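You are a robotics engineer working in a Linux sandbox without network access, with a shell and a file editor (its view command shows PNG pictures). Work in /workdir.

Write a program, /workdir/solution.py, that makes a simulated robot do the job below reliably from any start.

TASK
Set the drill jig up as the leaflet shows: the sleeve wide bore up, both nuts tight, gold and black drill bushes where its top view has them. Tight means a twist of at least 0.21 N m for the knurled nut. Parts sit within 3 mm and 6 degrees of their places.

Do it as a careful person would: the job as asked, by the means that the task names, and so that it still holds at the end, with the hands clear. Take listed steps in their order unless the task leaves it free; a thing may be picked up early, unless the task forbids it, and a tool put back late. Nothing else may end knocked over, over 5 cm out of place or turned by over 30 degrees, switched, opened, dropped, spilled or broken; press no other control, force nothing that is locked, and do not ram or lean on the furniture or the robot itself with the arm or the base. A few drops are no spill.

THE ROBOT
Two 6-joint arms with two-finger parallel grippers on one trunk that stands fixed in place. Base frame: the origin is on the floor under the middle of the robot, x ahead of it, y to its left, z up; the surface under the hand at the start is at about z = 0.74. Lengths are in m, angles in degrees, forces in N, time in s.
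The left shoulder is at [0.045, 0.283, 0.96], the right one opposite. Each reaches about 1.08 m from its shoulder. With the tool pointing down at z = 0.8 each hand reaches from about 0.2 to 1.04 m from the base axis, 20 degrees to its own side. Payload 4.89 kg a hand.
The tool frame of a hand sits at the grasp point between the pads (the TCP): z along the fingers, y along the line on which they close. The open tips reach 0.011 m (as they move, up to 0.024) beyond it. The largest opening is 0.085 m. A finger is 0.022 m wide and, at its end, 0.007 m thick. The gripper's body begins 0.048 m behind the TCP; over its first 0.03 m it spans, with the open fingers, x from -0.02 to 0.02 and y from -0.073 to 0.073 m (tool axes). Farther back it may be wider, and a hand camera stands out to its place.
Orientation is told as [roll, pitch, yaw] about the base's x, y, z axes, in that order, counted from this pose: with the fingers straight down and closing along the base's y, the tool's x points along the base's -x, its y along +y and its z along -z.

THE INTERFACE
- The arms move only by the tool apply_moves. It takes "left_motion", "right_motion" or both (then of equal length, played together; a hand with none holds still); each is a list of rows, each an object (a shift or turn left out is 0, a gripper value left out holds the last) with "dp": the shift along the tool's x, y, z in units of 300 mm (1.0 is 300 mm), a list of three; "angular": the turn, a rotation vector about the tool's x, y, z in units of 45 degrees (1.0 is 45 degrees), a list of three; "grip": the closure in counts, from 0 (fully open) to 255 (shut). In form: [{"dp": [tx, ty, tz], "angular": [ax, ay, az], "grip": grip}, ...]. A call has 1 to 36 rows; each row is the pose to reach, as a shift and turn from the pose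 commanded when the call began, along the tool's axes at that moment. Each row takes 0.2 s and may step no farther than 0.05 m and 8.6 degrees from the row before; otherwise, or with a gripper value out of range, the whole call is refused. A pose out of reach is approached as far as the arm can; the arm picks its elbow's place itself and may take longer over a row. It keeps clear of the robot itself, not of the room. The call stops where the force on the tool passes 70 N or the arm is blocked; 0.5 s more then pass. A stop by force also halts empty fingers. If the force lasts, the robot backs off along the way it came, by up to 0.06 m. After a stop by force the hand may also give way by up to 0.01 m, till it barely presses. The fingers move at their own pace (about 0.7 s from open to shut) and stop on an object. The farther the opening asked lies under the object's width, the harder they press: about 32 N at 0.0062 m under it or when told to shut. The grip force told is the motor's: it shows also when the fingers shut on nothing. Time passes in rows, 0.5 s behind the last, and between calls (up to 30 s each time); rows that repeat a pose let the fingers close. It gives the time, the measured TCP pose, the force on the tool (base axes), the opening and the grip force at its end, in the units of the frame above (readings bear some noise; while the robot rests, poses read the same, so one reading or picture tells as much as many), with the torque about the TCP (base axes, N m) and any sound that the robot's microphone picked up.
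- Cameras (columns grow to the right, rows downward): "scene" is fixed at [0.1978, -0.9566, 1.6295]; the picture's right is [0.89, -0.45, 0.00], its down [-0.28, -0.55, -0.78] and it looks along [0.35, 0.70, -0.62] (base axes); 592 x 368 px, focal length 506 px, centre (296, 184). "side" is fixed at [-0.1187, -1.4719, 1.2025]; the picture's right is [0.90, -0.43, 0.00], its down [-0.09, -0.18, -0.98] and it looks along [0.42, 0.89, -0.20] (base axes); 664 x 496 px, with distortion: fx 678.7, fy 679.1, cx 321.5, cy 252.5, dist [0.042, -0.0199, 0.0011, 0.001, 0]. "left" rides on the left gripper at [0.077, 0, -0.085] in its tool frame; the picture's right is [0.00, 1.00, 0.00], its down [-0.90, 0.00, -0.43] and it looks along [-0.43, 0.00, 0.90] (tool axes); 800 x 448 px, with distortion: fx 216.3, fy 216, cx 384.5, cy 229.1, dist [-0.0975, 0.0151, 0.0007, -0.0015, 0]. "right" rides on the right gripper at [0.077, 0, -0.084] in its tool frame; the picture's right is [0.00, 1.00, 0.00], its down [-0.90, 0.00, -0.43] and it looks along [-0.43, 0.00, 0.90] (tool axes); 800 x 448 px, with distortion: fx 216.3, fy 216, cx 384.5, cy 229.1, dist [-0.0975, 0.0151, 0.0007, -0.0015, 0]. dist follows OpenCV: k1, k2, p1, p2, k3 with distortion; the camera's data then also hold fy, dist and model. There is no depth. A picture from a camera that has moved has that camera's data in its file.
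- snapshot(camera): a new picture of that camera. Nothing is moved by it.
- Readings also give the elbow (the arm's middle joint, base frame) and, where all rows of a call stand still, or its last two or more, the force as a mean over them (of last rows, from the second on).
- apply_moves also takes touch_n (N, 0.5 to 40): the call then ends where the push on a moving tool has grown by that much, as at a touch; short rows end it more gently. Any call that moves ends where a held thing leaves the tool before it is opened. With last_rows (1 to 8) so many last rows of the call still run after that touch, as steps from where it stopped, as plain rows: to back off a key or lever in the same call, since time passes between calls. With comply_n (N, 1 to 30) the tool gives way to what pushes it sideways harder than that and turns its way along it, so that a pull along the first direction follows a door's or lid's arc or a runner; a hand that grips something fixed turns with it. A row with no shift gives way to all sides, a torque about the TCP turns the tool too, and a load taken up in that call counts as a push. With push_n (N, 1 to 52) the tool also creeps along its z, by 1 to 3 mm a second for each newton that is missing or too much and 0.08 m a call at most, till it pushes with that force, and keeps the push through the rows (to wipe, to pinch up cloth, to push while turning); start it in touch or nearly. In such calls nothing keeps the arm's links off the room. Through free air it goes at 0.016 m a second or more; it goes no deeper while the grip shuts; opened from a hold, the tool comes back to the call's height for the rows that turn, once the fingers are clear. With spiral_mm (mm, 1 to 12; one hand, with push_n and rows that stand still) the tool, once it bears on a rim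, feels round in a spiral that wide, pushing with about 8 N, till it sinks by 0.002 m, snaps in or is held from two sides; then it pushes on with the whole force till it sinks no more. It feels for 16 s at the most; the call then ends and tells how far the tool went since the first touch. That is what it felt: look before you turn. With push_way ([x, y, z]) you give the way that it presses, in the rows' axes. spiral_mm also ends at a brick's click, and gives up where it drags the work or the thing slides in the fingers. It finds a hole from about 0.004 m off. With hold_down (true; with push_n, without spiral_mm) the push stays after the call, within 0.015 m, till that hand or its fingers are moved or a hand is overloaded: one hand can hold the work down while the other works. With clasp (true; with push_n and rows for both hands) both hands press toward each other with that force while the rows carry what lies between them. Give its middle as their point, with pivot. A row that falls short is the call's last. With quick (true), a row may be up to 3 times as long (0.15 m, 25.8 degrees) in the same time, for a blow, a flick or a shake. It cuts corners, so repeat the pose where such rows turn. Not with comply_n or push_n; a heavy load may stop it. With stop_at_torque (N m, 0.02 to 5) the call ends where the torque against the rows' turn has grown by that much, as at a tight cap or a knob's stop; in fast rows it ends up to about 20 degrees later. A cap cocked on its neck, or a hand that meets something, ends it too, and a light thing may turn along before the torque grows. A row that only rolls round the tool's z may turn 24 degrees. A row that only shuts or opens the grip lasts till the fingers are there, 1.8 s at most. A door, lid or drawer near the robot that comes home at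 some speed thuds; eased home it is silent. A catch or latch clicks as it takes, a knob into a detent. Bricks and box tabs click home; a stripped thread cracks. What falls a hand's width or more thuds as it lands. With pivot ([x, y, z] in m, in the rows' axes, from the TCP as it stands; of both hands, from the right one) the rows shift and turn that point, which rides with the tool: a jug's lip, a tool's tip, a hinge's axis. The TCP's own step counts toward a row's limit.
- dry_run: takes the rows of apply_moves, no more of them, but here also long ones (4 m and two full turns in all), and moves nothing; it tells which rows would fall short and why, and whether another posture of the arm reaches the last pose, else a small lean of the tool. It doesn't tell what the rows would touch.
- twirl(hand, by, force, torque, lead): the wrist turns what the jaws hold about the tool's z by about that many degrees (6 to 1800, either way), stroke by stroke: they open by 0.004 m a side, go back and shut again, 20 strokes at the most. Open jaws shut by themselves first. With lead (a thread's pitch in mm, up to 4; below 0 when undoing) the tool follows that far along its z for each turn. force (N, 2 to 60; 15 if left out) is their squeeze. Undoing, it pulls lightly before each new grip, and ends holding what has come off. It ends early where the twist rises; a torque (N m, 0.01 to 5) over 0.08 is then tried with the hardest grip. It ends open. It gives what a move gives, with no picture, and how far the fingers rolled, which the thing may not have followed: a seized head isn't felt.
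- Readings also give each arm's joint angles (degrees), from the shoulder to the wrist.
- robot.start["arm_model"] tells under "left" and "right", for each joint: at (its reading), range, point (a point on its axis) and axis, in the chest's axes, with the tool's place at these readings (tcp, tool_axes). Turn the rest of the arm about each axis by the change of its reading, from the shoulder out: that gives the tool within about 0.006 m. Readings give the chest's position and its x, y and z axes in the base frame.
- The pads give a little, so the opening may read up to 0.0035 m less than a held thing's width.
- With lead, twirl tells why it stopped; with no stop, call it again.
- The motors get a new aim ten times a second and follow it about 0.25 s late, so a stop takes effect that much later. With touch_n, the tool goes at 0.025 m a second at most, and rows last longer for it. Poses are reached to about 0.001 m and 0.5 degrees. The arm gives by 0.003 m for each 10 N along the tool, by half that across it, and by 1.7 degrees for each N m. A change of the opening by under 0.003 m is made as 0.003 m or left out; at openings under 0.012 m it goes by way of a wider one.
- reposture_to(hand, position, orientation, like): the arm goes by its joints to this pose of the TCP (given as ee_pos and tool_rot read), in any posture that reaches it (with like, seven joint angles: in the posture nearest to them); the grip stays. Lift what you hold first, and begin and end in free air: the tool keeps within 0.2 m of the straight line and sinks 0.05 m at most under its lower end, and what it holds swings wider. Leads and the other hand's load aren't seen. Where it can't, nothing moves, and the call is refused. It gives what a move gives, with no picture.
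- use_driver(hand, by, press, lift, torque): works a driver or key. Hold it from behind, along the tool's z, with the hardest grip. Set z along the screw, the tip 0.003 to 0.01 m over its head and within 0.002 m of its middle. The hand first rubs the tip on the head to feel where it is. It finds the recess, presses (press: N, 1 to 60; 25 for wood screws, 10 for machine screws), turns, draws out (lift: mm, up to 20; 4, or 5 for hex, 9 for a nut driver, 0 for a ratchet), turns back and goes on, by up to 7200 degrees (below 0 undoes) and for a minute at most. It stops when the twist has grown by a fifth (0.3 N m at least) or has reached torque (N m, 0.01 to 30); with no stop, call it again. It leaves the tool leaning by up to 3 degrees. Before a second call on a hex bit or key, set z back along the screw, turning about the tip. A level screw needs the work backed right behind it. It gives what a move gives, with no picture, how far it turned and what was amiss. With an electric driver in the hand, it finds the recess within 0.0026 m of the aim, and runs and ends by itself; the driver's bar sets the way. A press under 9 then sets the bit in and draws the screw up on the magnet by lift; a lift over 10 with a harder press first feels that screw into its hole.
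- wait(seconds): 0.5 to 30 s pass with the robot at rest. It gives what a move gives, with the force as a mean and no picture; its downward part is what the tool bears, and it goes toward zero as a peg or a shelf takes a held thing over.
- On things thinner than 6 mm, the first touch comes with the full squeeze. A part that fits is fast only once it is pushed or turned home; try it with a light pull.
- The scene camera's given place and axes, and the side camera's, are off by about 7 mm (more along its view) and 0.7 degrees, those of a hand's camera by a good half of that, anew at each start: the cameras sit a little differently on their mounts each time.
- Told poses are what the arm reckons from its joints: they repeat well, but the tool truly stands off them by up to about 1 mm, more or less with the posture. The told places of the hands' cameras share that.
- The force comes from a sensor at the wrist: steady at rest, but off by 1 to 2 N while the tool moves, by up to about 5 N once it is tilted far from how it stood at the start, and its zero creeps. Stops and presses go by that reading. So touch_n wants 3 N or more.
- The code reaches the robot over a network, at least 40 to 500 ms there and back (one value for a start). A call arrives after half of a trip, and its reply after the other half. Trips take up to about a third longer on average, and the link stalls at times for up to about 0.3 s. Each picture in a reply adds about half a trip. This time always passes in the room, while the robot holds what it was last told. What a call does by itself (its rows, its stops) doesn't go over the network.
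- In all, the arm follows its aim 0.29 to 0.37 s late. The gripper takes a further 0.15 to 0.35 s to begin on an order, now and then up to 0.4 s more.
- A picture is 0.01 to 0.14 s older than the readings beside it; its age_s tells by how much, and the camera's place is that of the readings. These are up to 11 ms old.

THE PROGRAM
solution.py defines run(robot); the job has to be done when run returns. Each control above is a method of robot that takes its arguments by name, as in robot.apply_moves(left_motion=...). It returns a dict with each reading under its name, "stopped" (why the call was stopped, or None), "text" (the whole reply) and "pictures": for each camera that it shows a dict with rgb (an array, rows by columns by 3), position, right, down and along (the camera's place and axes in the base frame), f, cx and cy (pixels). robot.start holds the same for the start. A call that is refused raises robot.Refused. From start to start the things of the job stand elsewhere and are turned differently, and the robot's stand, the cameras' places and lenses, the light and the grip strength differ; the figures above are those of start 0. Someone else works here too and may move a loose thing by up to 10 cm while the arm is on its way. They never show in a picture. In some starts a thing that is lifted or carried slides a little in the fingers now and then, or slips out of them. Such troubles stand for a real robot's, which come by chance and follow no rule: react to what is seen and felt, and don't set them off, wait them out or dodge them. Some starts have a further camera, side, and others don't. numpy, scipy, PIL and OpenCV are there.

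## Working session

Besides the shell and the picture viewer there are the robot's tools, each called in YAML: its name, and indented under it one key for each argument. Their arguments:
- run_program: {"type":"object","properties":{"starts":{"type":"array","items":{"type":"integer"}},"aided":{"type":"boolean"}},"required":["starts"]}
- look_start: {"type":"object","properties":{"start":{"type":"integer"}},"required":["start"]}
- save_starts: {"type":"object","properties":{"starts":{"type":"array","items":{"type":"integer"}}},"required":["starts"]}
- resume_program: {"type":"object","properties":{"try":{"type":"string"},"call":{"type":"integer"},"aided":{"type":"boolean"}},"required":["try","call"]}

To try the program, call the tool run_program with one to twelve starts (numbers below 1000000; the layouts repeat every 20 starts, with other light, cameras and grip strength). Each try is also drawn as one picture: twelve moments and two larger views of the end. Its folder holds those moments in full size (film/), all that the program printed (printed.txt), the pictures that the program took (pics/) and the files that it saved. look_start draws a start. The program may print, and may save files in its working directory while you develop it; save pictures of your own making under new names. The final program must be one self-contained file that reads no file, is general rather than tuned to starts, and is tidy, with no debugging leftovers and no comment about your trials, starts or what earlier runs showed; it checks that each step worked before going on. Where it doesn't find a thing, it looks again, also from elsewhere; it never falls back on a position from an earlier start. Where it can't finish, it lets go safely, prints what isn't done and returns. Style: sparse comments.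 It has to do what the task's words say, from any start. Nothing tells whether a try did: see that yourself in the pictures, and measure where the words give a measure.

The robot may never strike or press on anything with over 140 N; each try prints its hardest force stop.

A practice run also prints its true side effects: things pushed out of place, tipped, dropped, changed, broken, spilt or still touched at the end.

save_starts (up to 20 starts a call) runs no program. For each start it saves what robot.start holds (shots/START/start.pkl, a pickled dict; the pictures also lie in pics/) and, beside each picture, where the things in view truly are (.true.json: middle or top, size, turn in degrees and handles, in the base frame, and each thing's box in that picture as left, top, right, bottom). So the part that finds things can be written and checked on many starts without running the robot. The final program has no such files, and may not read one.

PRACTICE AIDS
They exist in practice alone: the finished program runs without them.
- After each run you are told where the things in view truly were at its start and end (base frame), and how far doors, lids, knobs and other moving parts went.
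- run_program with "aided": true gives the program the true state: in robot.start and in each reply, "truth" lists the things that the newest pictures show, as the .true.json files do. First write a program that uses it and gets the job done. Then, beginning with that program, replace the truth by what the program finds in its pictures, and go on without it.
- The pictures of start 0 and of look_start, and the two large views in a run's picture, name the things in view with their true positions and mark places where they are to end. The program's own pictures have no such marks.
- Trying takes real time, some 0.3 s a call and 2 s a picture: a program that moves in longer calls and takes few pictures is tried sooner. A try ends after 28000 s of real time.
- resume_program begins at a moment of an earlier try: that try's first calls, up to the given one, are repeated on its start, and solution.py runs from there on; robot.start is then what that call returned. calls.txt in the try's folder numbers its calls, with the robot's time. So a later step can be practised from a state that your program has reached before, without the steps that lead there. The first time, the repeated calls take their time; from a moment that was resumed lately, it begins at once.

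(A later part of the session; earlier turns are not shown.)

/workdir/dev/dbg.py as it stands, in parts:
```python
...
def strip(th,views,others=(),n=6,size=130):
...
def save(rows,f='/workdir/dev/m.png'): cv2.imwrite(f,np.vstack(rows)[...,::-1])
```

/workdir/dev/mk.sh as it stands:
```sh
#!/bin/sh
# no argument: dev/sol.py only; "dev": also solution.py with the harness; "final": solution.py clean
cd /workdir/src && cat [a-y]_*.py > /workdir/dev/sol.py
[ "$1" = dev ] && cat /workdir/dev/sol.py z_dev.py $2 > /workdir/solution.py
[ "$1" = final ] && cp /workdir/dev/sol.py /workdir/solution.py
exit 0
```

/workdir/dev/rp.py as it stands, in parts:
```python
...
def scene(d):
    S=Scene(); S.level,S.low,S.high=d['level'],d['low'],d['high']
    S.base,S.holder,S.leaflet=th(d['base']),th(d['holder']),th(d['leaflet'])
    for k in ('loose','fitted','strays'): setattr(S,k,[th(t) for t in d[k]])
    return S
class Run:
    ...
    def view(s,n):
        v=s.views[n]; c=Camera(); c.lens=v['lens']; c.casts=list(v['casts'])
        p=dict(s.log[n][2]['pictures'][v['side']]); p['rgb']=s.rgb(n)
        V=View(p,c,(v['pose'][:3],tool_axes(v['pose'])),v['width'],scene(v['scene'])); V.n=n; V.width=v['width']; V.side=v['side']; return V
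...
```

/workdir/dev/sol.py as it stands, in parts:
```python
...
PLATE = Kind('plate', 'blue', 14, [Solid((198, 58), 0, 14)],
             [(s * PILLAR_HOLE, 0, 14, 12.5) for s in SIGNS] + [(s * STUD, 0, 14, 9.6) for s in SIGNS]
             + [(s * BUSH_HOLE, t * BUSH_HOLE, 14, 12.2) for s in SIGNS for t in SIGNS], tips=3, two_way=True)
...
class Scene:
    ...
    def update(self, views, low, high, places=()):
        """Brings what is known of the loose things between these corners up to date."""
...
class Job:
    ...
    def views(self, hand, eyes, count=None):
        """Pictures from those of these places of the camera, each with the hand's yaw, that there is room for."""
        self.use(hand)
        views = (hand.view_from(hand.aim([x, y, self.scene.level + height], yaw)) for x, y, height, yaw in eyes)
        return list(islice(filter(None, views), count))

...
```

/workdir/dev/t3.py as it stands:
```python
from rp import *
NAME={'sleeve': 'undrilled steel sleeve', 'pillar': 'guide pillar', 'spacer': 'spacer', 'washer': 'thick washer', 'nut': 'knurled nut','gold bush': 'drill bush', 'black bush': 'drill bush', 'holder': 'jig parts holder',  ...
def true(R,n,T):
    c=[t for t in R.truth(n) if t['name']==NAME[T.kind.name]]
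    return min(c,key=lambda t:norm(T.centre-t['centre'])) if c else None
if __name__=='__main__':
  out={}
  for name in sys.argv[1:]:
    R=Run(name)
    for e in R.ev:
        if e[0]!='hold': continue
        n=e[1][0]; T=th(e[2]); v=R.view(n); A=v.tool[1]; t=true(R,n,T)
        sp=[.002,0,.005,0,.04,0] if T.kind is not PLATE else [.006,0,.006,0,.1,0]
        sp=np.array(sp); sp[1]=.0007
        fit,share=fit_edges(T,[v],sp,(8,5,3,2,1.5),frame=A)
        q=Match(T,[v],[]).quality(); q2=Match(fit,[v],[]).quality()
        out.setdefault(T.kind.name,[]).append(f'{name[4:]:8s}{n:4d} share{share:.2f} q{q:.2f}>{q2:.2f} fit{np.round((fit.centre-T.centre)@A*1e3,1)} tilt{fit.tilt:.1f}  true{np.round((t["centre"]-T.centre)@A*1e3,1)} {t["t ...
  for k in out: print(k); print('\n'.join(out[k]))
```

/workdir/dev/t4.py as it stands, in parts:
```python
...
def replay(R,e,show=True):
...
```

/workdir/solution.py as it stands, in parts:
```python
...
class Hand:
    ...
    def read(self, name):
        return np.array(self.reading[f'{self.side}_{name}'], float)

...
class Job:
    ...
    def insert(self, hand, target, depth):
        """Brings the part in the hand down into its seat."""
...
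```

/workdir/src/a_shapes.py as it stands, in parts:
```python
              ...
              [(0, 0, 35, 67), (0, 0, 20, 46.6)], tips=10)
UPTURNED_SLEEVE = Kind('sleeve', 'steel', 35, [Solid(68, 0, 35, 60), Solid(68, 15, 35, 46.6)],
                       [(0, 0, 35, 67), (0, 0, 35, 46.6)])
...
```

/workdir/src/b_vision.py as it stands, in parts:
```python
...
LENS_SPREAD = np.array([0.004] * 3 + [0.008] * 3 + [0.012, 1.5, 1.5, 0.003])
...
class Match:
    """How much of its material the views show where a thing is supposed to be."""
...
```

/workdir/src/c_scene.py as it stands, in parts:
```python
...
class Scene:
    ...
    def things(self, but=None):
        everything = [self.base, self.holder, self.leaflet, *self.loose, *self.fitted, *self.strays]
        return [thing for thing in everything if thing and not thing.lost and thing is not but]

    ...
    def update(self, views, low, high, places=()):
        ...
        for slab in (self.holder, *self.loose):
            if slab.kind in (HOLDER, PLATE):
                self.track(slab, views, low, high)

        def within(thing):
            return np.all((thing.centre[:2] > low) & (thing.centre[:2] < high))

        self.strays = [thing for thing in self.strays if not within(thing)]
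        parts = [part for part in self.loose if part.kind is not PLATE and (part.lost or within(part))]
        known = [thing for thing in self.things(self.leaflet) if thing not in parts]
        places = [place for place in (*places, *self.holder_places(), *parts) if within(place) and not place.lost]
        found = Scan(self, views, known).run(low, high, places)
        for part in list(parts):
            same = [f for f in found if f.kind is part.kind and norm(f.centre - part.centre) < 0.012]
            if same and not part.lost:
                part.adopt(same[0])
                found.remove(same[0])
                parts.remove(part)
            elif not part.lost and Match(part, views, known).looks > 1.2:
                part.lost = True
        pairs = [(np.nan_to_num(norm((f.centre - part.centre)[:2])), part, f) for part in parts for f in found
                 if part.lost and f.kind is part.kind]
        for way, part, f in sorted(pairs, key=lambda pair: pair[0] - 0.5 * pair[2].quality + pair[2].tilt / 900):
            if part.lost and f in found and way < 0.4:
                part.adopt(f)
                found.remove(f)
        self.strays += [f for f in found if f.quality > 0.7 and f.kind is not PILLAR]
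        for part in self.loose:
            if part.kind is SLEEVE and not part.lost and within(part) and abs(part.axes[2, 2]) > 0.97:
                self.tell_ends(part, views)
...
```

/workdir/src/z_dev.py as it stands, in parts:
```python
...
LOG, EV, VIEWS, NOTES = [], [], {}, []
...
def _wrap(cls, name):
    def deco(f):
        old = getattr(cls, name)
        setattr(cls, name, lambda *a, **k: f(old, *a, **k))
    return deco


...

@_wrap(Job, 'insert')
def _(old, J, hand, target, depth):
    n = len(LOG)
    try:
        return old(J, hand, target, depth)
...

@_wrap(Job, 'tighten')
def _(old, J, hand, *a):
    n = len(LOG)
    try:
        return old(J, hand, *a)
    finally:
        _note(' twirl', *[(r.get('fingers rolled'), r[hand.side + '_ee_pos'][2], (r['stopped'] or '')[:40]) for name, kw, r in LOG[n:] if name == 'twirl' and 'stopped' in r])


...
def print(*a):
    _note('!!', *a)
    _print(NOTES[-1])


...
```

```bash
cd /workdir; python3 - <<'E'
f='src/z_dev.py'
s=open(f).read()
s=s.replace("""@_wrap(Job, 'tighten')
def _(old, J, hand, *a):""","""@_wrap(Job, 'undo')
@_wrap(Job, 'twist')
def _(old, J, hand, *a):""")
s=s.replace("""        setattr(cls, name, lambda *a, **k: f(old, *a, **k))
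""","""        setattr(cls, name, lambda *a, **k: f(old, *a, **k))
        return f
""")
s=s.replace("""@_wrap(Job, 'insert')
def _(old, J, hand, target, depth):
    n = len(LOG)
""","""@_wrap(Job, 'insert')
def _(old, J, hand, target, depth):
    n = len(LOG)
""")
s=s.replace("(r['stopped'] or '')[:40]) for name","(r['stopped'] or '')[-40:]) for name")
open(f,'w').write(s)
E
dev/mk.sh dev; python3 -c "import ast;ast.parse(open('/workdir/solution.py').read())"; cd dev; sed -n 1,60p p1.py | head -70; python3 -c "
import sys; sys.path.insert(0,'/workdir'); import solution"; for s in 0 1 14 15; do python3 t4.py 007_start$s 0 430; done
```

```text
from t1 import *
import sol,copy
class Stub:
    class Refused(Exception): pass
    def __init__(s,start):
        s.start=start; s.r={k:v for k,v in start.items() if k!='pictures'}; s.t=0; s.job=None; s.minwall=9
    def apply_moves(s,left_motion=None,right_motion=None,**kw):
        side='left' if left_motion else 'right'; rows=left_motion or right_motion
        assert 1<=len(rows)<=36
        hand=[h for h in s.job.hands if h.side==side][0]
        q=hand.pose; R=tool_axes(q); p0,R0=q[:3],R; pp,Rp=p0,R0
        for r in rows:
            p=p0+R0@np.array(r['dp'])*.3; R=R0@turn(np.radians(45)*np.array(r['angular']))
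            if norm(p-pp)>.05 or np.degrees(norm(cv2.Rodrigues(Rp.T@R)[0]))>8.6: raise AssertionError(('row',norm(p-pp),np.degrees(norm(cv2.Rodrigues(Rp.T@R)[0]))))
            s.t+=max(.2,norm(p-pp)/.025) if 'touch_n' in kw else .2
            pp,Rp=p,R
            L=hand.linkage.links(tool_pose(p,R))
            if L is None: s.bad=getattr(s,'bad',0)+1; s.last=np.round(tool_pose(p,R),2)
            else: s.minwall=min(s.minwall,s.job.scene.walls(L).min())
        s.t+=.9
        n=tool_pose(p,R); s.r=dict(s.r); s.r[side+'_ee_pos']=n[:3]; s.r[side+'_tool_rot']=n[3:]
        j=np.degrees(hand.linkage.at).copy(); j[-1]+=n[5]*hand.linkage.axes[-1,2]; s.r[side+'_joint angles']=j
        if 'grip' in r: s.r[side+'_width']=max(.0851-r['grip']*.000333,s.grab.kind.width if r['grip']==255 else 0)
        s.r['stopped']=None; return s.r
    def wait(s,seconds): return s.r
def build(s):
    T=truth(s); st=pickle.load(open(f'../shots/{s}/start.pkl','rb')); rb=Stub(st); job=Job(rb); rb.job=job; S=job.scene
    b=T['drill jig base'][0]['centre'] if 'drill jig base' in T else {6:(0.437,0.06),15:(0.537,-0.04)}[s]
    S.base=Thing(BASE,[b[0],b[1],.752],turn(np.pi/2*UP)); S.low=np.array([b[0]-.236,b[1]-.6]); S.high=np.array([b[0]+.36,b[1]+.6])
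    lf=T.get('leaflet',[None])[0]
    S.leaflet=Thing(LEAFLET,[b[0]+.205,lf['centre'][1] if lf else b[1]+(.1 if s==1 else 0),.74],turn(np.radians(lf['yaw']+90 if lf else 0)*UP)@turn([0,-LEAFLET_LEAN,0]))
    for h in job.hands: h.jig=S.base
    for (a,l),k in {(1,-1):GOLD_BUSH,(-1,1):GOLD_BUSH,(1,1):BLACK_BUSH,(-1,-1):BLACK_BUSH}.items(): job.seats.append(Seat(k,l*19,-a*19,59,73))
    for name,kinds in (('jig parts holder',[HOLDER]),('undrilled steel sleeve',[SLEEVE]),('guide pillar',[PILLAR]*2),('spacer',[SPACER]*2),('jig plate',[PLATE]),('thick washer',[WASHER]*2),('knurled nut',[NUT]*2),('drill bush',[GOLD_BUSH,BLACK_BUSH]*2)):
        for t,k in zip(T.get(name,[]),kinds):
            A=turn(np.radians(t['yaw'])*UP); c=np.array(t['centre'])
            if t['tilt']>45: A=A@turn([-np.pi/2,0,0]); c[2]=.74+k.width/2
            elif k not in(PILLAR,WASHER): c[2]=.74+k.half
            th=Thing(k,c,A)
            if k is HOLDER: S.holder=th
            else: S.loose.append(th)
    return job,rb
def patch():
    Hand.look=lambda s:True
    Scene.update=lambda *a:None
    Job.sighted=lambda s,t,v:t
    def tighten(s,hand,seat):
        if hand.part: hand.part=None; hand.set_fingers(100); hand.go(shifted(hand.pose,.04*UP)); seat.part.centre[2]-=.008
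        return True
    Job.tighten=tighten
    op=Planner.plan
    def plan(s,hands,part,seat):
        t0=time.time(); p=op(s,hands,part,seat); p.hand.robot.grab=part
        o=[t for t in s.scene.things(part)]; g=p.hand.gaps(p.pick,p.opening,o).min()
        q=holding(p.hold,p.target); g2=p.hand.gaps(shifted(q,.0025*UP),part.kind.width+.007,o).min()
        OUT.append(f"{part.kind.name[:5]} {p.hand.side[0]} {p.pick[4]:.0f},{p.pick[5]:.0f}>{q[4]:.0f},{q[5]:.0f} g{g*1e3:.0f}/{g2*1e3:.0f}{'' if p.seated else ' TABLE'}"+(f' {time.time()-t0:.1f}s' if time.time()-t0>1 else '')); return p
    Planner.plan=plan
OUT=[]
if __name__=='__main__':
    patch()
48 8  | sleeve LOST STRAY sleeve [0.671 0.143 0.757]
58 2  | sleeve LOST STRAY sleeve [0.671 0.143 0.757]
48 8  | sleeve LOST STRAY sleeve [0.476 0.022 0.757]
56 2  | sleeve LOST STRAY sleeve [0.476 0.021 0.757]
49 8  | sleeve LOST STRAY sleeve [0.401 0.185 0.757]
59 2  | sleeve LOST STRAY sleeve [0.401 0.185 0.757] STRAY black bush [0.29  0.117 0.752]
83 2  STRAY black bush [0.29  0.117 0.752]
103 2  STRAY black bush [0.29  0.117 0.752]
126 2  STRAY black bush [0.29  0.117 0.752]
48 8  | sleeve LOST | gold bush 10.2mm t90/90 q0.87 | gold bush LOST STRAY sleeve [0.332 0.274 0.757]
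58 2  | sleeve LOST | gold bush LOST STRAY sleeve [0.332 0.274 0.757]
79 2  | gold bush LOST
99 2  | gold bush LOST
117 2  | gold bush LOST
128 2  | gold bush LOST
132 2  | gold bush LOST
155 2  | gold bush LOST
177 2  | gold bush LOST
199 2  | gold bush 4.2mm t0/90 q0.84 | gold bush LOST
220 2  | gold bush LOST
239 2  | gold bush LOST
265 2  | gold bush LOST
300 2  | gold bush LOST
```

```bash
cd /workdir; sed -i "s/UPTURNED_SLEEVE = Kind('sleeve'/UPTURNED_SLEEVE = Kind('upturned sleeve'/" src/a_shapes.py; dev/mk.sh dev; cd dev; for s in 0 1 14 15; do python3 t4.py 007_start$s 0 60; done; python3 - <<'E'
from t4 import *
from dbg import *
R=Run('007_start14'); e=[e for e in R.ev if e[0]=='update'][1]
S,vs,o=replay(R,e); print(S.low,S.high)
save([strip(S.strays[0],vs,(),2,300)])
E
```

```text
59 2  STRAY black bush [0.29  0.117 0.752]
48 8  | gold bush 10.2mm t90/90 q0.87 | gold bush LOST
58 2  | gold bush LOST
[ 0.25061163 -0.58588335] [0.84661163 0.60611665]
```

View /workdir/dev/m.png

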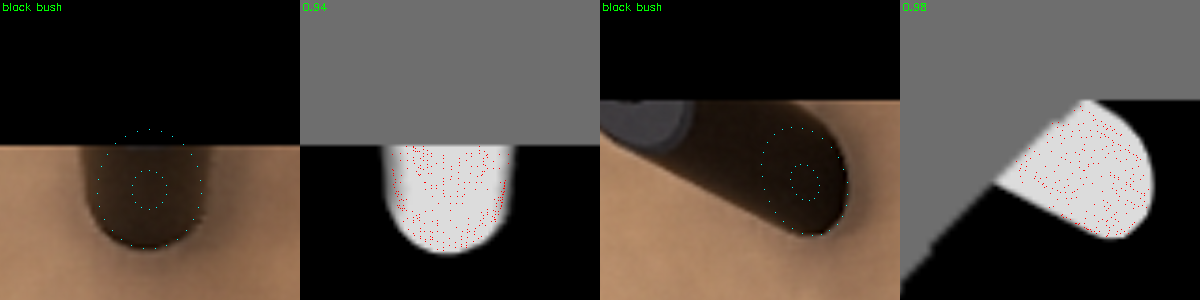

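```bash
cd /workdir; python3 - <<'E'
f='src/c_scene.py'
s=open(f).read()
def sub(a,b):
    global s
    assert s.count(a)==1,a; s=s.replace(a,b)
sub("""        parts = [part for part in self.loose if part.kind is not PLATE and (part.lost or within(part))]
""","""        parts = [part for part in self.loose if part.kind is not PLATE
                 and (part.lost or within(part) and Match(part, views, self.things(part)).looks > 1.2)]
""")
sub("""            elif not part.lost and Match(part, views, known).looks > 1.2:
                part.lost = True
""","""            else:
                part.lost = True
""")
open(f,'w').write(s)
E
dev/mk.sh dev; cd dev; for s in 0 1 14 15; do python3 t4.py 007_start$s 0 435; done
```

```text
83 2  STRAY black bush [0.29  0.117 0.752]
103 2  STRAY black bush [0.29  0.117 0.752]
126 2  STRAY black bush [0.29  0.117 0.752]
48 8  | gold bush 10.2mm t90/90 q0.87 | gold bush LOST
58 2  | gold bush LOST
79 2  | gold bush LOST
99 2  | gold bush LOST
117 2  | gold bush LOST
128 2  | gold bush LOST
132 2  | gold bush LOST
155 2  | gold bush LOST
177 2  | gold bush LOST
199 2  | gold bush LOST
220 2  | gold bush LOST
239 2  | gold bush LOST
265 2  | gold bush LOST
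300 2  | gold bush LOST
```

run_program:
  starts: [2,3,4,5,6,7,8,9,10,11,12,17]
  aided: true

```text
start 2: the program did not end by itself; ended at 102 s after 52 calls; force stops 0; side effects: none; picture: runs/008_start2/film.png
truly, at the start (base frame, m): undrilled steel sleeve middle [0.341, 0.293, 0.757], turned 110.0 degrees; jig plate middle [0.573, 0.369, 0.747], turned 153.0 degrees; guide pillar middle [0.504, -0.203, 0.779], turned -123.0 degrees; spacer middle [0.451, 0.168, 0.757], turned -40.0 degrees; thick washer middle [0.461, -0.272, 0.77], turned -123.0 degrees; guide pillar middle [0.483, -0.236, 0.779], turned -123.0 degrees; spacer middle [0.33, 0.096, 0.757], turned 88.0 degrees; thick washer middle [0.439, -0.306, 0.77], turned -123.0 degrees; drill bush middle [0.647, -0.077, 0.753], turned -139.0 degrees; drill bush middle [0.678, -0.262, 0.753], turned 136.0 degrees; drill bush middle [0.649, 0.008, 0.753], turned -49.0 degrees; drill bush middle [0.357, -0.05, 0.753], turned 32.0 degrees; knurled nut middle [0.382, -0.003, 0.75], turned 168.0 degrees; knurled nut middle [0.355, -0.421, 0.75], turned -146.0 degrees; drill jig base middle [0.487, 0.01, 0.784], turned -90.0 degrees; jig parts holder middle [0.453, -0.241, 0.754], turned -123.0 degrees
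truly, at the end (base frame, m): undrilled steel sleeve middle [0.341, 0.293, 0.757], turned 110.0 degrees; jig plate middle [0.573, 0.369, 0.747], turned 153.0 degrees; guide pillar middle [0.504, -0.203, 0.779], turned -123.0 degrees; spacer middle [0.451, 0.168, 0.757], turned -40.0 degrees; thick washer middle [0.461, -0.272, 0.77], turned -123.0 degrees; guide pillar middle [0.483, -0.236, 0.779], turned -123.0 degrees; spacer middle [0.33, 0.096, 0.757], turned 88.0 degrees; thick washer middle [0.439, -0.306, 0.77], turned -123.0 degrees; drill bush middle [0.647, -0.077, 0.753], turned -139.0 degrees; drill bush middle [0.678, -0.262, 0.753], turned 136.0 degrees; drill bush middle [0.649, 0.008, 0.753], turned -49.0 degrees; drill bush middle [0.357, -0.05, 0.753], turned 32.0 degrees; knurled nut middle [0.382, -0.003, 0.75], turned 168.0 degrees; knurled nut middle [0.355, -0.421, 0.75], turned -146.0 degrees; leaflet middle [0.804, 0.012, 0.873], turned -94.0 degrees; drill jig base middle [0.487, 0.01, 0.784], turned -90.0 degrees

start 3: the program ran to its end; ended at 1496 s after 545 calls; force stops 0; side effects: none; picture: runs/008_start3/film.png
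truly, at the start (base frame, m): undrilled steel sleeve middle [0.477, 0.191, 0.757], turned 163.0 degrees; jig plate middle [0.58, 0.365, 0.747], turned -56.0 degrees; guide pillar middle [0.554, -0.22, 0.779], turned -97.0 degrees; spacer middle [0.633, -0.048, 0.757], turned -31.0 degrees; thick washer middle [0.545, -0.301, 0.77], turned -97.0 degrees; guide pillar middle [0.549, -0.259, 0.779], turned -97.0 degrees; spacer middle [0.329, 0.235, 0.757], turned -150.0 degrees; thick washer middle [0.54, -0.341, 0.77], turned -97.0 degrees; drill bush middle [0.588, -0.033, 0.753], turned 86.0 degrees; drill bush middle [0.429, -0.196, 0.753], turned 61.0 degrees; drill bush middle [0.403, -0.244, 0.753], turned 156.0 degrees; drill bush middle [0.452, -0.138, 0.753], turned -40.0 degrees; knurled nut middle [0.303, 0.085, 0.75], turned 100.0 degrees; knurled nut middle [0.414, -0.396, 0.75], turned -98.0 degrees; jig parts holder middle [0.524, -0.277, 0.754], turned -97.0 degrees; drill jig base middle [0.487, 0.01, 0.784], turned -90.0 degrees
truly, at the end (base frame, m): undrilled steel sleeve middle [0.487, 0.01, 0.781], turned 163.0 degrees; jig plate middle [0.487, 0.009, 0.806], turned -90.0 degrees; guide pillar middle [0.487, -0.073, 0.782], turned -95.0 degrees; spacer middle [0.486, -0.042, 0.781], turned -78.0 degrees; thick washer middle [0.486, -0.042, 0.815], turned -158.0 degrees; guide pillar middle [0.487, 0.093, 0.782], turned -96.0 degrees; spacer middle [0.487, 0.062, 0.781], turned 179.0 degrees; thick washer middle [0.486, 0.062, 0.815], turned -154.0 degrees; drill bush middle [0.468, 0.028, 0.812], turned 98.0 degrees; drill bush middle [0.506, -0.009, 0.812], turned 8.0 degrees; drill bush middle [0.506, 0.028, 0.812], turned 139.0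 degrees; drill bush middle [0.468, -0.01, 0.812], turned -26.0 degrees; knurled nut middle [0.487, -0.042, 0.826], turned 75.0 degrees; knurled nut middle [0.487, 0.062, 0.826], turned -123.0 degrees
#81 162s !! Trying again: the pillar is no longer where it was.
#105 218s !! Trying again: the pillar is not in its seat.
#132 267s !! Trying again: the pillar is not in its seat.
#164 328s !! Trying again: the spacer is not in its seat.
#258 497s !! Trying again: the washer is not in its seat.
#334 974s !! Trying again: the black bush is no longer where it was.
#344 994s !! Trying again: the black bush is no longer where it was.
#390 1139s !! Trying again: the gold bush is not in its seat.
#411 1189s !! Trying again: the fingers did not close on the gold bush.
#474 1337s !! Trying again: the gold bush did not go in.
#528 1458s !! Trying again: the black bush is not in its seat.
#545 1496s end

start 4: the program ran to its end; ended at 1347 s after 409 calls; force stops 0; side effects: none; picture: runs/008_start4/film.png
truly, at the start (base frame, m): undrilled steel sleeve middle [0.531, 0.069, 0.757], turned 15.0 degrees; jig plate middle [0.61, 0.307, 0.747], turned 152.0 degrees; guide pillar middle [0.706, -0.23, 0.779], turned -89.0 degrees; spacer middle [0.5, 0.16, 0.757], turned -54.0 degrees; thick washer middle [0.709, -0.312, 0.77], turned -89.0 degrees; guide pillar middle [0.707, -0.27, 0.779], turned -89.0 degrees; spacer middle [0.789, 0.094, 0.757], turned 42.0 degrees; thick washer middle [0.71, -0.352, 0.77], turned -89.0 degrees; drill bush middle [0.788, -0.32, 0.753], turned 101.0 degrees; drill bush middle [0.588, -0.327, 0.753], turned 116.0 degrees; drill bush middle [0.715, -0.407, 0.753], turned -72.0 degrees; drill bush middle [0.544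, -0.026, 0.753], turned 81.0 degrees; knurled nut middle [0.825, -0.025, 0.75], turned -67.0 degrees; knurled nut middle [0.787, -0.393, 0.75], turned 30.0 degrees; jig parts holder middle [0.685, -0.29, 0.754], turned -89.0 degrees; drill jig base middle [0.687, -0.04, 0.784], turned -90.0 degrees
truly, at the end (base frame, m): undrilled steel sleeve middle [0.687, -0.04, 0.781], turned 48.0 degrees; jig plate middle [0.686, -0.04, 0.806], turned 90.0 degrees; guide pillar middle [0.687, 0.043, 0.782], turned -12.0 degrees; spacer middle [0.687, 0.013, 0.781], turned -84.0 degrees; thick washer middle [0.687, -0.091, 0.815], turned -14.0 degrees; guide pillar middle [0.687, -0.123, 0.782], turned -89.0 degrees; spacer middle [0.687, -0.092, 0.781], turned 13.0 degrees; thick washer middle [0.686, 0.012, 0.815], turned -14.0 degrees; drill bush middle [0.705, -0.058, 0.812], turned 101.0 degrees; drill bush middle [0.668, -0.021, 0.812], turned 116.0 degrees; drill bush middle [0.705, -0.02, 0.812], turned -71.0 degrees; drill bush middle [0.667, -0.059, 0.812], turned 82.0 degrees; knurled nut middle [0.687, -0.092, 0.826], turned -99.0 degrees; knurled nut middle [0.687, 0.012, 0.826], turned 15.0 degrees
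#58 136s !! Trying again: the sleeve is no longer where it was.
#108 268s !! Trying again: the pillar did not go in.
#409 1347s end

start 5: the program ran to its end; ended at 1176 s after 368 calls; force stops 0; side effects: none; picture: runs/008_start5/film.png
truly, at the start (base frame, m): undrilled steel sleeve middle [0.497, 0.166, 0.757], turned 19.0 degrees; jig plate middle [0.605, 0.256, 0.747], turned -97.0 degrees; guide pillar middle [0.695, -0.15, 0.779], turned -64.0 degrees; spacer middle [0.527, 0.084, 0.757], turned 160.0 degrees; thick washer middle [0.731, -0.224, 0.77], turned -64.0 degrees; guide pillar middle [0.712, -0.186, 0.779], turned -64.0 degrees; spacer middle [0.534, 0.253, 0.757], turned -49.0 degrees; thick washer middle [0.749, -0.26, 0.77], turned -64.0 degrees; drill bush middle [0.469, -0.084, 0.753], turned -84.0 degrees; drill bush middle [0.592, -0.124, 0.753], turned -174.0 degrees; drill bush middle [0.516, -0.34, 0.753], turned 38.0 degrees; drill bush middle [0.537, -0.075, 0.753], turned -109.0 degrees; knurled nut middle [0.535, -0.15, 0.75], turned 104.0 degrees; knurled nut middle [0.547, -0.238, 0.75], turned 61.0 degrees; jig parts holder middle [0.701, -0.214, 0.754], turned -64.0 degrees; drill jig base middle [0.637, 0.01, 0.784], turned -90.0 degrees
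truly, at the end (base frame, m): undrilled steel sleeve middle [0.636, 0.01, 0.781], turned 18.0 degrees; jig plate middle [0.637, 0.011, 0.806], turned -90.0 degrees; guide pillar middle [0.637, -0.073, 0.782], turned -65.0 degrees; spacer middle [0.637, -0.042, 0.781], turned -170.0 degrees; thick washer middle [0.637, -0.042, 0.815], turned -21.0 degrees; guide pillar middle [0.637, 0.093, 0.782], turned -65.0 degrees; spacer middle [0.636, 0.062, 0.781], turned -95.0 degrees; thick washer middle [0.638, 0.061, 0.815], turned -21.0 degrees; drill bush middle [0.656, -0.008, 0.812], turned -83.0 degrees; drill bush middle [0.618, 0.03, 0.812], turned -175.0 degrees; drill bush middle [0.656, 0.03, 0.812], turned 23.0 degrees; drill bush middle [0.618, -0.008, 0.812], turned -138.0 degrees; knurled nut middle [0.637, -0.042, 0.826], turned 69.0 degrees; knurled nut middle [0.637, 0.062, 0.826], turned -96.0 degrees
#368 1176s end

start 6: the simulator could not run this start; take another

start 7: the program ran to its end; ended at 1135 s after 357 calls; force stops 0; side effects: none; picture: runs/008_start7/film.png
truly, at the start (base frame, m): undrilled steel sleeve middle [0.655, 0.353, 0.757], turned -57.0 degrees; jig plate middle [0.548, 0.354, 0.747], turned -99.0 degrees; guide pillar middle [0.7, -0.274, 0.779], turned -109.0 degrees; spacer middle [0.738, 0.134, 0.757], turned -148.0 degrees; thick washer middle [0.674, -0.352, 0.77], turned -109.0 degrees; guide pillar middle [0.687, -0.312, 0.779], turned -109.0 degrees; spacer middle [0.501, -0.017, 0.757], turned -58.0 degrees; thick washer middle [0.661, -0.389, 0.77], turned -109.0 degrees; drill bush middle [0.535, -0.064, 0.753], turned 71.0 degrees; drill bush middle [0.829, 0.018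, 0.753], turned -94.0 degrees; drill bush middle [0.502, -0.155, 0.753], turned 30.0 degrees; drill bush middle [0.89, -0.449, 0.753], turned -129.0 degrees; knurled nut middle [0.803, -0.341, 0.75], turned -73.0 degrees; knurled nut middle [0.788, -0.122, 0.75], turned -13.0 degrees; jig parts holder middle [0.659, -0.323, 0.754], turned -109.0 degrees; drill jig base middle [0.687, -0.04, 0.784], turned -90.0 degrees
truly, at the end (base frame, m): undrilled steel sleeve middle [0.687, -0.04, 0.781], turned -57.0 degrees; jig plate middle [0.687, -0.04, 0.806], turned -90.0 degrees; guide pillar middle [0.687, -0.123, 0.782], turned -109.0 degrees; spacer middle [0.688, 0.012, 0.781], turned -177.0 degrees; thick washer middle [0.687, -0.092, 0.815], turned -171.0 degrees; guide pillar middle [0.687, 0.043, 0.782], turned -109.0 degrees; spacer middle [0.686, -0.092, 0.781], turned -88.0 degrees; thick washer middle [0.687, 0.012, 0.815], turned -171.0 degrees; drill bush middle [0.668, -0.021, 0.812], turned 71.0 degrees; drill bush middle [0.706, -0.059, 0.812], turned -94.0 degrees; drill bush middle [0.668, -0.059, 0.812], turned 30.0 degrees; drill bush middle [0.706, -0.021, 0.812], turned -144.0 degrees; knurled nut middle [0.687, 0.012, 0.826], turned 133.0 degrees; knurled nut middle [0.687, -0.092, 0.826], turned -38.0 degrees
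#357 1135s end

start 8: the simulator could not run this start; take another

start 9: the simulator could not run this start; take another

start 10: the simulator could not run this start; take another

start 11: the simulator could not run this start; take another

start 12: the simulator could not run this start; take another

start 17: the program ran to its end; ended at 1197 s after 400 calls; force stops 0; side effects: none; picture: runs/008_start17/film.png
truly, at the start (base frame, m): undrilled steel sleeve middle [0.564, 0.27, 0.757], turned 149.0 degrees; jig plate middle [0.808, 0.307, 0.747], turned -19.0 degrees; guide pillar middle [0.686, -0.182, 0.779], turned -85.0 degrees; spacer middle [0.579, 0.393, 0.757], turned 141.0 degrees; thick washer middle [0.695, -0.263, 0.77], turned -85.0 degrees; guide pillar middle [0.69, -0.222, 0.779], turned -85.0 degrees; spacer middle [0.643, 0.344, 0.757], turned 179.0 degrees; thick washer middle [0.698, -0.303, 0.77], turned -85.0 degrees; drill bush middle [0.594, -0.14, 0.749], turned 41.0 degrees; drill bush middle [0.663, -0.4, 0.753], turned -79.0 degrees; drill bush middle [0.789, 0.047, 0.753], turned 107.0 degrees; drill bush middle [0.778, -0.016, 0.753], turned -61.0 degrees; knurled nut middle [0.574, -0.337, 0.75], turned 144.0 degrees; knurled nut middle [0.545, -0.005, 0.75], turned -137.0 degrees; jig parts holder middle [0.669, -0.244, 0.754], turned -85.0 degrees; drill jig base middle [0.687, 0.01, 0.784], turned -90.0 degrees
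truly, at the end (base frame, m): undrilled steel sleeve middle [0.687, 0.01, 0.781], turned 158.0 degrees; jig plate middle [0.686, 0.01, 0.806], turned -90.0 degrees; guide pillar middle [0.687, -0.073, 0.782], turned -94.0 degrees; spacer middle [0.687, 0.062, 0.781], turned 172.0 degrees; thick washer middle [0.687, -0.043, 0.815], turned -157.0 degrees; guide pillar middle [0.687, 0.093, 0.782], turned -85.0 degrees; spacer middle [0.687, -0.042, 0.781], turned -151.0 degrees; thick washer middle [0.687, 0.061, 0.815], turned -143.0 degrees; drill bush middle [0.667, 0.029, 0.812], turned 76.0 degrees; drill bush middle [0.705, -0.009, 0.812], turned -79.0 degrees; drill bush middle [0.705, 0.029, 0.812], turned 77.0 degrees; drill bush middle [0.667, -0.009, 0.812], turned -92.0 degrees; knurled nut middle [0.687, 0.062, 0.826], turned 121.0 degrees; knurled nut middle [0.687, -0.042, 0.826], turned -172.0 degrees
#61 136s !! Trying again: the sleeve is no longer where it was.
#400 1196s end
```

```bash
cd /workdir; free -m; cat /sys/fs/cgroup/memory.max /sys/fs/cgroup/memory.peak /sys/fs/cgroup/memory.events 2>&1; ls -la runs/008_start2 runs/008_start6 runs/008_start12 2>&1 | head -40; cat runs/008_start2/printed.txt; tail -3 runs/008_start2/calls.txt; ls -l --time-style=full-iso runs/008_start*/{solution.py,notes.txt} | cut -c30-; dmesg 2>/dev/null | tail -5
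```

```text
               total        used        free      shared  buff/cache   available
Mem:            3984         332        3693          13         164        3652
Swap:              0           0           0
cat: /sys/fs/cgroup/memory.max: No such file or directory
cat: /sys/fs/cgroup/memory.peak: No such file or directory
cat: /sys/fs/cgroup/memory.events: No such file or directory
runs/008_start12:
total 116
drwxr-xr-x  4 agent agent  4096 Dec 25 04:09 .
drwxr-xr-x 28 agent agent  4096 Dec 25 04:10 ..
drwxr-xr-x  2 agent agent 20480 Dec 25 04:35 .link
drwxr-xr-x  2 agent agent  4096 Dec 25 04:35 pics
-rw-r--r--  1 agent agent     0 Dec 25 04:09 printed.txt
-rw-r--r--  1 agent agent 83172 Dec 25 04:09 solution.py

runs/008_start2:
total 1672
drwxr-xr-x  4 agent agent    4096 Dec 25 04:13 .
drwxr-xr-x 28 agent agent    4096 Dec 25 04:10 ..
-rw-r--r--  1 agent agent    1080 Jan  1  1970 calls.txt
drwxr-xr-x  2 agent agent    4096 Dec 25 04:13 film
-rw-r--r--  1 agent agent 1603293 Jan  1  1970 film.png
drwxr-xr-x  2 agent agent    4096 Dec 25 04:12 pics
-rw-r--r--  1 agent agent       0 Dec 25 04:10 printed.txt
-rw-r--r--  1 agent agent   83172 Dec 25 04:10 solution.py

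runs/008_start6:
total 132
drwxr-xr-x  4 agent agent  4096 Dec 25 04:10 .
drwxr-xr-x 28 agent agent  4096 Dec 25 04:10 ..
drwxr-xr-x  2 agent agent 20480 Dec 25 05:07 .link
drwxr-xr-x  2 agent agent 12288 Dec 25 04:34 pics
-rw-r--r--  1 agent agent   189 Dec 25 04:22 printed.txt
-rw-r--r--  1 agent agent 83172 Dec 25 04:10 solution.py
50 96.8 s apply_moves
51 101.5 s apply_moves
52 101.5 s snapshot
2 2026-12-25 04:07:56.548299624 +0000 runs/008_start10/solution.py
2 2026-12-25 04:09:12.321404105 +0000 runs/008_start11/solution.py
2 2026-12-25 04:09:00.332294719 +0000 runs/008_start12/solution.py
8 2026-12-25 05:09:21.349318807 +0000 runs/008_start17/notes.txt
2 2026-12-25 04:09:07.268226445 +0000 runs/008_start17/solution.py
2 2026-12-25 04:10:12.290379435 +0000 runs/008_start2/solution.py
2 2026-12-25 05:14:36.135602925 +0000 runs/008_start3/notes.txt
2 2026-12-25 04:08:00.181895439 +0000 runs/008_start3/solution.py
2 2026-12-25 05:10:36.018626643 +0000 runs/008_start4/notes.txt
2 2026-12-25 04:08:00.347402195 +0000 runs/008_start4/solution.py
8 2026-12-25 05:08:03.939486388 +0000 runs/008_start5/notes.txt
2 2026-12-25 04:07:59.976898593 +0000 runs/008_start5/solution.py
2 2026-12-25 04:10:17.769644170 +0000 runs/008_start6/solution.py
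7 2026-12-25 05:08:58.416967945 +0000 runs/008_start7/notes.txt
2 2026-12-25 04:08:54.655458780 +0000 runs/008_start7/solution.py
2 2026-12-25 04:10:21.093689163 +0000 runs/008_start8/solution.py
2 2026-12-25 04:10:20.939614804 +0000 runs/008_start9/solution.py
```

```bash
cd /workdir; cat runs/008_start3/notes.txt | cut -c1-200 | grep -v "^#[0-9]* [0-9]*s update 2 [0-9.]*s $"
```

```text
#18 36s feel right -0.0
#39 77s feel left -0.2
#52 101s update 8 5.8s holder [0.521, -0.274, 0.75] t0 q0.00; sleeve [0.476, 0.192, 0.757] t0 q0.85; pillar [0.551, -0.218, 0.779] t0 q0.82; pillar [0.546, -0.258, 0.779] t0 q0.73; spacer [0.329, 0.23
#58 118s PLAN sleeve q0.94 err[-0.1, 0.9, 0.3] tilt0/0 left [0.0, 0.0, -60.0] [0.0, 0.0, -60.0] seat
#60 122s  sighted sleeve [-0.1, -0.7, 0.0] err[-0.3, 0.2, 0.3] tilt0/0
#70 143s  insert touch[-0.1, -0.2, 0.2]
#73 146s  sighted sleeve [-0.3, -0.2, 0.0] err[-0.7, 0.4, 0.2] tilt0/0
#79 158s PLAN pillar q0.87 err[-3.0, 2.4, -0.2] tilt0/0 right [0.0, 0.0, 60.0] [0.0, 0.0, 59.9] seat
#81 162s  sighted pillar NO err[-3.0, 2.4, -0.2] tilt0/0
#81 162s !! Trying again: the pillar is no longer where it was.
#88 172s PLAN pillar q0.83 err[-4.1, 0.5, -0.2] tilt0/0 right [0.0, 0.0, 60.0] [0.0, 0.0, 59.9] seat
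#90 175s  sighted pillar [-0.0, -1.7, 0.0] err[-4.2, -1.2, -0.2] tilt0/0
#102 214s  insert touch[-0.6, 0.3, 16.0] spiral[-0.3, -2.7, 15.2] spiral[1.4, -5.2, -0.9]
#105 218s  sighted pillar NO err[-2.9, 2.3, -0.0] tilt0/0
#105 218s !! Trying again: the pillar is not in its seat.
#112 230s update 2 1.3s pillar [0.486, -0.07, 0.782] t0 q0.92
#116 237s PLAN pillar q0.90 err[-2.4, 1.7, -0.2] tilt0/0 right [0.0, 0.0, -60.0] [0.0, 0.0, -60.1] seat
#118 241s  sighted pillar [3.9, 0.9, 0.0] err[1.4, 2.5, -0.2] tilt0/0
#129 263s  insert down[0.7, -0.4, -0.3]
#132 267s  sighted pillar NO err[-2.7, 2.3, -0.0] tilt0/0
#132 267s !! Trying again: the pillar is not in its seat.
#141 284s update 2 0.1s pillar [0.486, 0.093, 0.782] t0 q0.75
#147 296s PLAN spacer q0.91 err[-3.0, 2.8, 0.3] tilt0/0 right [0.0, 0.0, -45.0] [0.0, 0.0, -90.1] seat
#149 300s  sighted spacer [2.9, 0.7, 0.0] err[-0.2, 3.5, 0.3] tilt0/0
#161 324s  insert down[2.2, 0.2, -0.3]
#164 328s  sighted spacer NO err[-1.9, 2.3, 0.5] tilt0/0
#164 328s !! Trying again: the spacer is not in its seat.
#171 341s update 2 0.3s spacer [0.483, -0.042, 0.781] t0 q0.90; black bush [0.448, -0.137, 0.753] t0 q0.78
#177 353s PLAN spacer q0.92 err[-0.4, 0.1, 0.3] tilt0/0 left [0.0, 0.0, -60.0] [0.0, 0.0, -90.0] seat
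#180 357s  sighted spacer [0.2, -0.0, 0.0] err[-0.2, 0.1, 0.3] tilt0/0
#192 383s  insert down[0.1, 0.2, 0.3]
#195 386s  sighted spacer [-0.1, -0.3, 0.0] err[-0.6, 0.4, 0.2] tilt0/0
#199 393s PLAN plate q0.00 err[-1.0, 0.3, -0.2] tilt0/0 left [0.0, 0.0, -55.8] [0.0, 0.0, -90.0] seat
#201 396s  sighted plate [-0.2, 0.3, 0.0] err[-1.1, 0.6, -0.2] tilt0/0
#210 412s  hold err[0.1, 0.6, 0.0] tilt0/1 [0.0, 0.0, 0.0]
#213 421s  insert touch[0.3, -0.1, 0.0]
#216 424s  sighted plate [-0.1, -0.8, 0.0] err[-0.6, 0.9, -0.3] tilt0/0
#222 436s PLAN washer q0.99 err[-3.1, 1.8, -0.2] tilt0/0 right [0.0, 0.0, 0.0] [0.0, 0.0, -60.1] seat
#225 440s  sighted washer [0.2, 0.1, 0.0] err[-2.9, 1.9, -0.2] tilt0/0
#236 461s  insert touch[0.7, -0.2, 1.3]
#239 464s  sighted washer [3.5, 0.6, 0.0] err[1.7, 3.0, -0.0] tilt0/0
#243 470s PLAN washer q0.99 err[-2.4, 2.1, -0.2] tilt0/0 right [0.0, 0.0, -15.0] [0.0, 0.0, -75.1] seat
#245 472s  sighted washer [0.8, 0.8, 0.0] err[-1.6, 2.8, -0.2] tilt0/0
#255 494s  insert touch[0.0, 0.0, 16.0] spiral[1.5, -0.3, 1.7]
#258 497s  sighted washer NO err[-1.7, 2.3, -0.0] tilt0/0
#258 497s !! Trying again: the washer is not in its seat.
#267 515s update 2 0.2s washer [0.486, 0.062, 0.815] t0 q0.99
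#271 521s PLAN nut q0.96 err[-0.1, 0.5, -0.7] tilt0/0 left [0.0, 0.0, -30.0] [0.0, 0.0, -30.0] seat
#273 524s  sighted nut [-0.1, -0.2, 0.0] err[-0.3, 0.3, -0.7] tilt0/0
#285 545s  insert touch[-0.3, -0.2, -0.1]
#289 715s  twirl (1060.0, 0.8524, '') (900.0, 0.8498, '') (208.0, 0.8498, 't the wrist rose to the torque asked for')
#293 724s feel left 0.1
#299 734s PLAN nut q0.99 err[-3.3, 2.1, -0.7] tilt0/0 right [0.0, 0.0, -30.0] [0.0, 0.0, -30.1] seat
#301 737s  sighted nut [2.1, 0.9, 0.0] err[-1.2, 3.1, -0.7] tilt0/0
#314 766s  insert touch[0.0, -0.1, 3.0] spiral[0.8, -1.4, -1.0]
#318 933s  twirl (980.0, 0.8523, '') (910.0, 0.8489, '') (280.0, 0.8481, 't the wrist rose to the torque asked for')
#323 944s feel right 0.2
#328 966s  twirl (0.0, 0.848, 't the wrist rose to the torque asked for')
#332 970s PLAN black bush q0.92 err[-2.1, 2.7, -0.2] tilt0/0 right [0.0, 0.0, -75.0] [0.0, 0.0, -60.1] seat
#334 974s  sighted black bush NO err[-2.1, 2.7, -0.2] tilt0/0
#334 974s !! Trying again: the black bush is no longer where it was.
#341 988s PLAN black bush q0.89 err[-3.3, 1.2, -0.2] tilt0/0 right [0.0, 0.0, -75.0] [0.0, 0.0, -60.1] seat
#344 994s  sighted black bush NO err[-3.3, 1.2, -0.2] tilt0/0
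#344 994s !! Trying again: the black bush is no longer where it was.
#351 1005s update 2 0.4s gold bush [0.429, -0.193, 0.753] t0 q0.91
#351 1005s PLAN black bush q0.92 err[-0.4, 3.7, -0.2] tilt0/0 right [0.0, 0.0, -75.0] [0.0, 0.0, -60.1] seat
#353 1008s  sighted black bush [2.7, -0.3, 0.0] err[2.3, 3.5, -0.2] tilt0/0
#366 1033s  insert touch[0.0, 0.6, 13.7] spiral[0.8, -0.7, -0.2]
#369 1036s  sighted black bush [3.8, 0.3, 0.0] err[1.0, 3.7, -0.0] tilt0/0
#373 1042s PLAN gold bush q0.94 err[-2.0, 2.5, -0.2] tilt0/0 right [0.0, 0.0, 45.0] [0.0, 0.0, 59.9] seat
#375 1045s  sighted gold bush [-1.5, -2.8, 0.0] err[-3.5, -0.3, -0.2] tilt0/0
#387 1096s  insert touch[0.5, 0.2, 13.7] spiral[3.3, 0.6, 13.2] spiral[0.7, -5.5, -0.4]
#390 1139s  sighted gold bush NO err[-2.8, 3.4, -0.0] tilt0/0
#390 1139s !! Trying again: the gold bush is not in its seat.
#399 1164s update 2 0.3s gold bush [0.467, 0.028, 0.812] t0 q0.95
#405 1176s PLAN gold bush q0.95 err[-2.0, 2.7, -0.2] tilt0/0 right [0.0, 0.0, 45.0] [0.0, 0.0, 44.9] seat
#407 1180s  sighted gold bush [-1.8, -2.8, 0.0] err[-3.8, -0.1, -0.2] tilt0/0
#411 1189s !! Trying again: the fingers did not close on the gold bush.
#419 1201s update 2 0.3s gold bush [0.456, -0.135, 0.749] t90 q0.96
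#423 1208s PLAN gold bush q0.94 err[-0.5, 2.7, -0.7] tilt90/90 right [-0.0, 0.0, 63.2] [-0.0, 0.0, 60.0] table t90
#425 1214s  sighted gold bush same err[-0.5, 2.7, -0.7] tilt90/90
#441 1244s PLAN gold bush q0.92 err[-0.5, 2.7, 0.4] tilt90/90 right [-0.0, 49.6, 61.5] [0.0, -40.0, 60.0] table t0
#443 1249s  sighted gold bush same err[-0.5, 2.7, 0.4] tilt90/90
#460 1280s update 2 0.3s  STRAY spacer [0.456, -0.04, 0.775]
#460 1280s PLAN gold bush q0.97 err[-3.7, -1.3, 2.5] tilt0/0 right [-0.1, -0.0, 44.8] [0.0, 0.0, 44.9] seat
#462 1283s  sighted gold bush [-1.5, -0.0, 0.0] err[-5.2, -1.3, 2.5] tilt0/0
#474 1337s  insert touch[0.4, 0.1, 16.6] spiral[3.3, 0.1, 16.2] spiral[-1.3, 2.3, 15.9]
#474 1337s !! Trying again: the gold bush did not go in.
#489 1372s update 2 0.2s gold bush [0.34, 0.092, 0.755] t0 q0.98 STRAY spacer [0.456, -0.04, 0.775]
#489 1372s PLAN gold bush q0.98 err[-0.5, 0.0, 2.0] tilt0/0 left [0.1, -0.1, 44.7] [0.0, 0.0, 45.0] seat
#491 1377s  sighted gold bush [-0.9, -0.8, 0.0] err[-1.4, -0.7, 2.0] tilt0/0
#503 1408s  insert touch[-0.2, -0.6, 16.4] spiral[-0.8, -2.3, 2.6] spiral[-1.3, -1.8, 2.6]
#506 1412s  sighted gold bush [-0.5, -0.6, 0.0] err[-1.0, 0.1, -0.3] tilt0/0
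#512 1424s update 2 0.3s  STRAY spacer [0.456, -0.04, 0.775]
#512 1424s PLAN black bush q0.94 err[-3.0, 2.1, -0.2] tilt0/0 right [0.0, 0.0, -60.0] [0.0, 0.0, -75.1] seat
#514 1428s  sighted black bush [3.4, 0.8, 0.0] err[0.4, 2.9, -0.2] tilt0/0
#525 1455s  insert touch[0.1, -0.4, 13.9] spiral[1.9, -0.8, 0.3]
#528 1458s  sighted black bush NO err[-2.8, 3.3, -0.0] tilt0/0
#528 1458s !! Trying again: the black bush is not in its seat.
#537 1479s update 2 0.3s black bush [0.505, 0.028, 0.812] t0 q0.97
#541 1484s  sighted nut [1.2, -1.2, 0.0] err[-0.5, 0.4, 0.3] tilt0/0
#541 1484s  sighted nut [1.1, -1.3, 0.0] err[-0.4, 0.2, 0.3] tilt0/0
#541 1484s  sighted black bush [0.6, -2.1, 0.0] err[-1.1, 0.4, -0.2] tilt0/0
#541 1484s  sighted gold bush [0.7, -1.6, 0.0] err[-0.9, 0.9, -0.2] tilt0/0
#541 1484s  sighted gold bush [0.8, -1.4, 0.0] err[-0.9, 0.1, -0.2] tilt0/0
#541 1484s  sighted black bush [0.8, -2.1, 0.0] err[-0.8, 0.4, -0.2] tilt0/0
#545 1496s end
```

```bash
cd /workdir/dev; ps aux | grep -c python; cat ../runs/008_start*/printed.txt | grep -v "^#.* end" | head -0; for s in 6 8 9 10 11 12; do echo $s; cat ../runs/008_start$s/printed.txt; ls ../runs/008_start$s/pics | wc -l; done; cat > t5.py <<'E'
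from t4 import *
import resource
def rss(): return resource.getrusage(resource.RUSAGE_SELF).ru_maxrss//1024
print('start',rss())
R=Run('008_start3'); print('log',rss())
e=[e for e in R.ev if e[0]=='update'][0]
vs=[R.view(n) for n in e[1]]; print('views',rss())
S=scene(e[5]); S.update(vs,e[2],e[3],[]); print('update',rss())
for name in ('007_start0','007_start1','007_start14','007_start15','008_start3','008_start4','008_start5','008_start7','008_start17'):
    R=Run(name)
    for side in ('right','left'):
        v=[v for v in R.views.values() if v['side']==side][-1]
        print(name,side,np.round(v['lens']/LENS_SPREAD,1))
E
python3 t5.py
```

```text
2
6
#130 306s !! Trying again: the spacer slipped from the fingers.
#152 349s !! Trying again: the spacer slipped from the fingers.
#296 661s !! Trying again: the nut slipped from the fingers.
224
8
122
9
#274 1194s !! Trying again: the nut does not get tight.
120
10
#237 536s !! Trying again: the fingers did not close on the nut.
162
11
134
12
154
start 90
log 111
views 300
update 466
007_start0 right [ 0.2 -0.7  0.7 -0.1  0.2 -0.6  0.2 -0.5 -0.5 -0. ]
007_start0 left [-0.5 -0.3  1.6 -0.3 -0.2 -0.6 -0.2  0.  -0.3  0.1]
007_start1 right [-0.7  0.1  1.6  0.   0.3 -0.4 -0.2 -0.1 -0.3  0.2]
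007_start1 left [ 1.2 -0.5 -1.6  0.2  0.6  0.1 -0.1 -0.2 -0.5  0.3]
007_start14 right [ 0.3 -0.7  0.2  0.6 -0.5 -0.2 -0.  -0.4 -0.3  0.1]
007_start14 left [-0.3  0.4  2.   0.5 -0.2 -0.7 -0.   0.  -0.4 -0.2]
007_start15 right [-0.4 -1.1 -0.2  0.1 -0.1 -0.1  0.  -0.7 -0.5  0.2]
007_start15 left [ 0.5  0.3  0.6 -0.  -0.7 -0.8 -0.1 -0.1 -0.4 -0. ]
008_start3 right [-0.9 -1.   1.7 -0.9  0.3 -0.4 -0.1 -0.5 -0.1  0.1]
008_start3 left [ 1.2 -0.6  0.1  0.  -0.5 -0.6 -0.2 -0.2 -0.3  0.3]
008_start4 right [-0.2  0.5  0.5 -0.1 -0.3  0.3  0.1 -0.5 -0.3  0.1]
008_start4 left [ 0.3 -0.9 -1.2  0.1 -0.1 -0.3 -0.1 -0.1 -0.3  0. ]
008_start5 right [ 0.3  0.3 -0.5 -0.1  0.7  0.1 -0.3 -0.4 -0.2  0. ]
008_start5 left [-0.8 -0.   0.8  1.1 -0.5 -1.4 -0.2 -0.1 -0.2  0.2]
008_start7 right [-0.2  0.2  0.1 -0.5  0.1  0.4 -0.1 -0.5 -0.4  0.2]
008_start7 left [-0.2 -0.9 -1.5  0.1 -0.8 -0.8 -0.5 -0.2 -0.5 -0. ]
008_start17 right [-0.6 -0.6  0.   0.5 -0.7 -0.5 -0.   0.1 -0.1  0.2]
008_start17 left [ 0.4  0.6 -0.6  0.7  0.5  0.1 -0.1 -0.1 -0.2  0.2]
```

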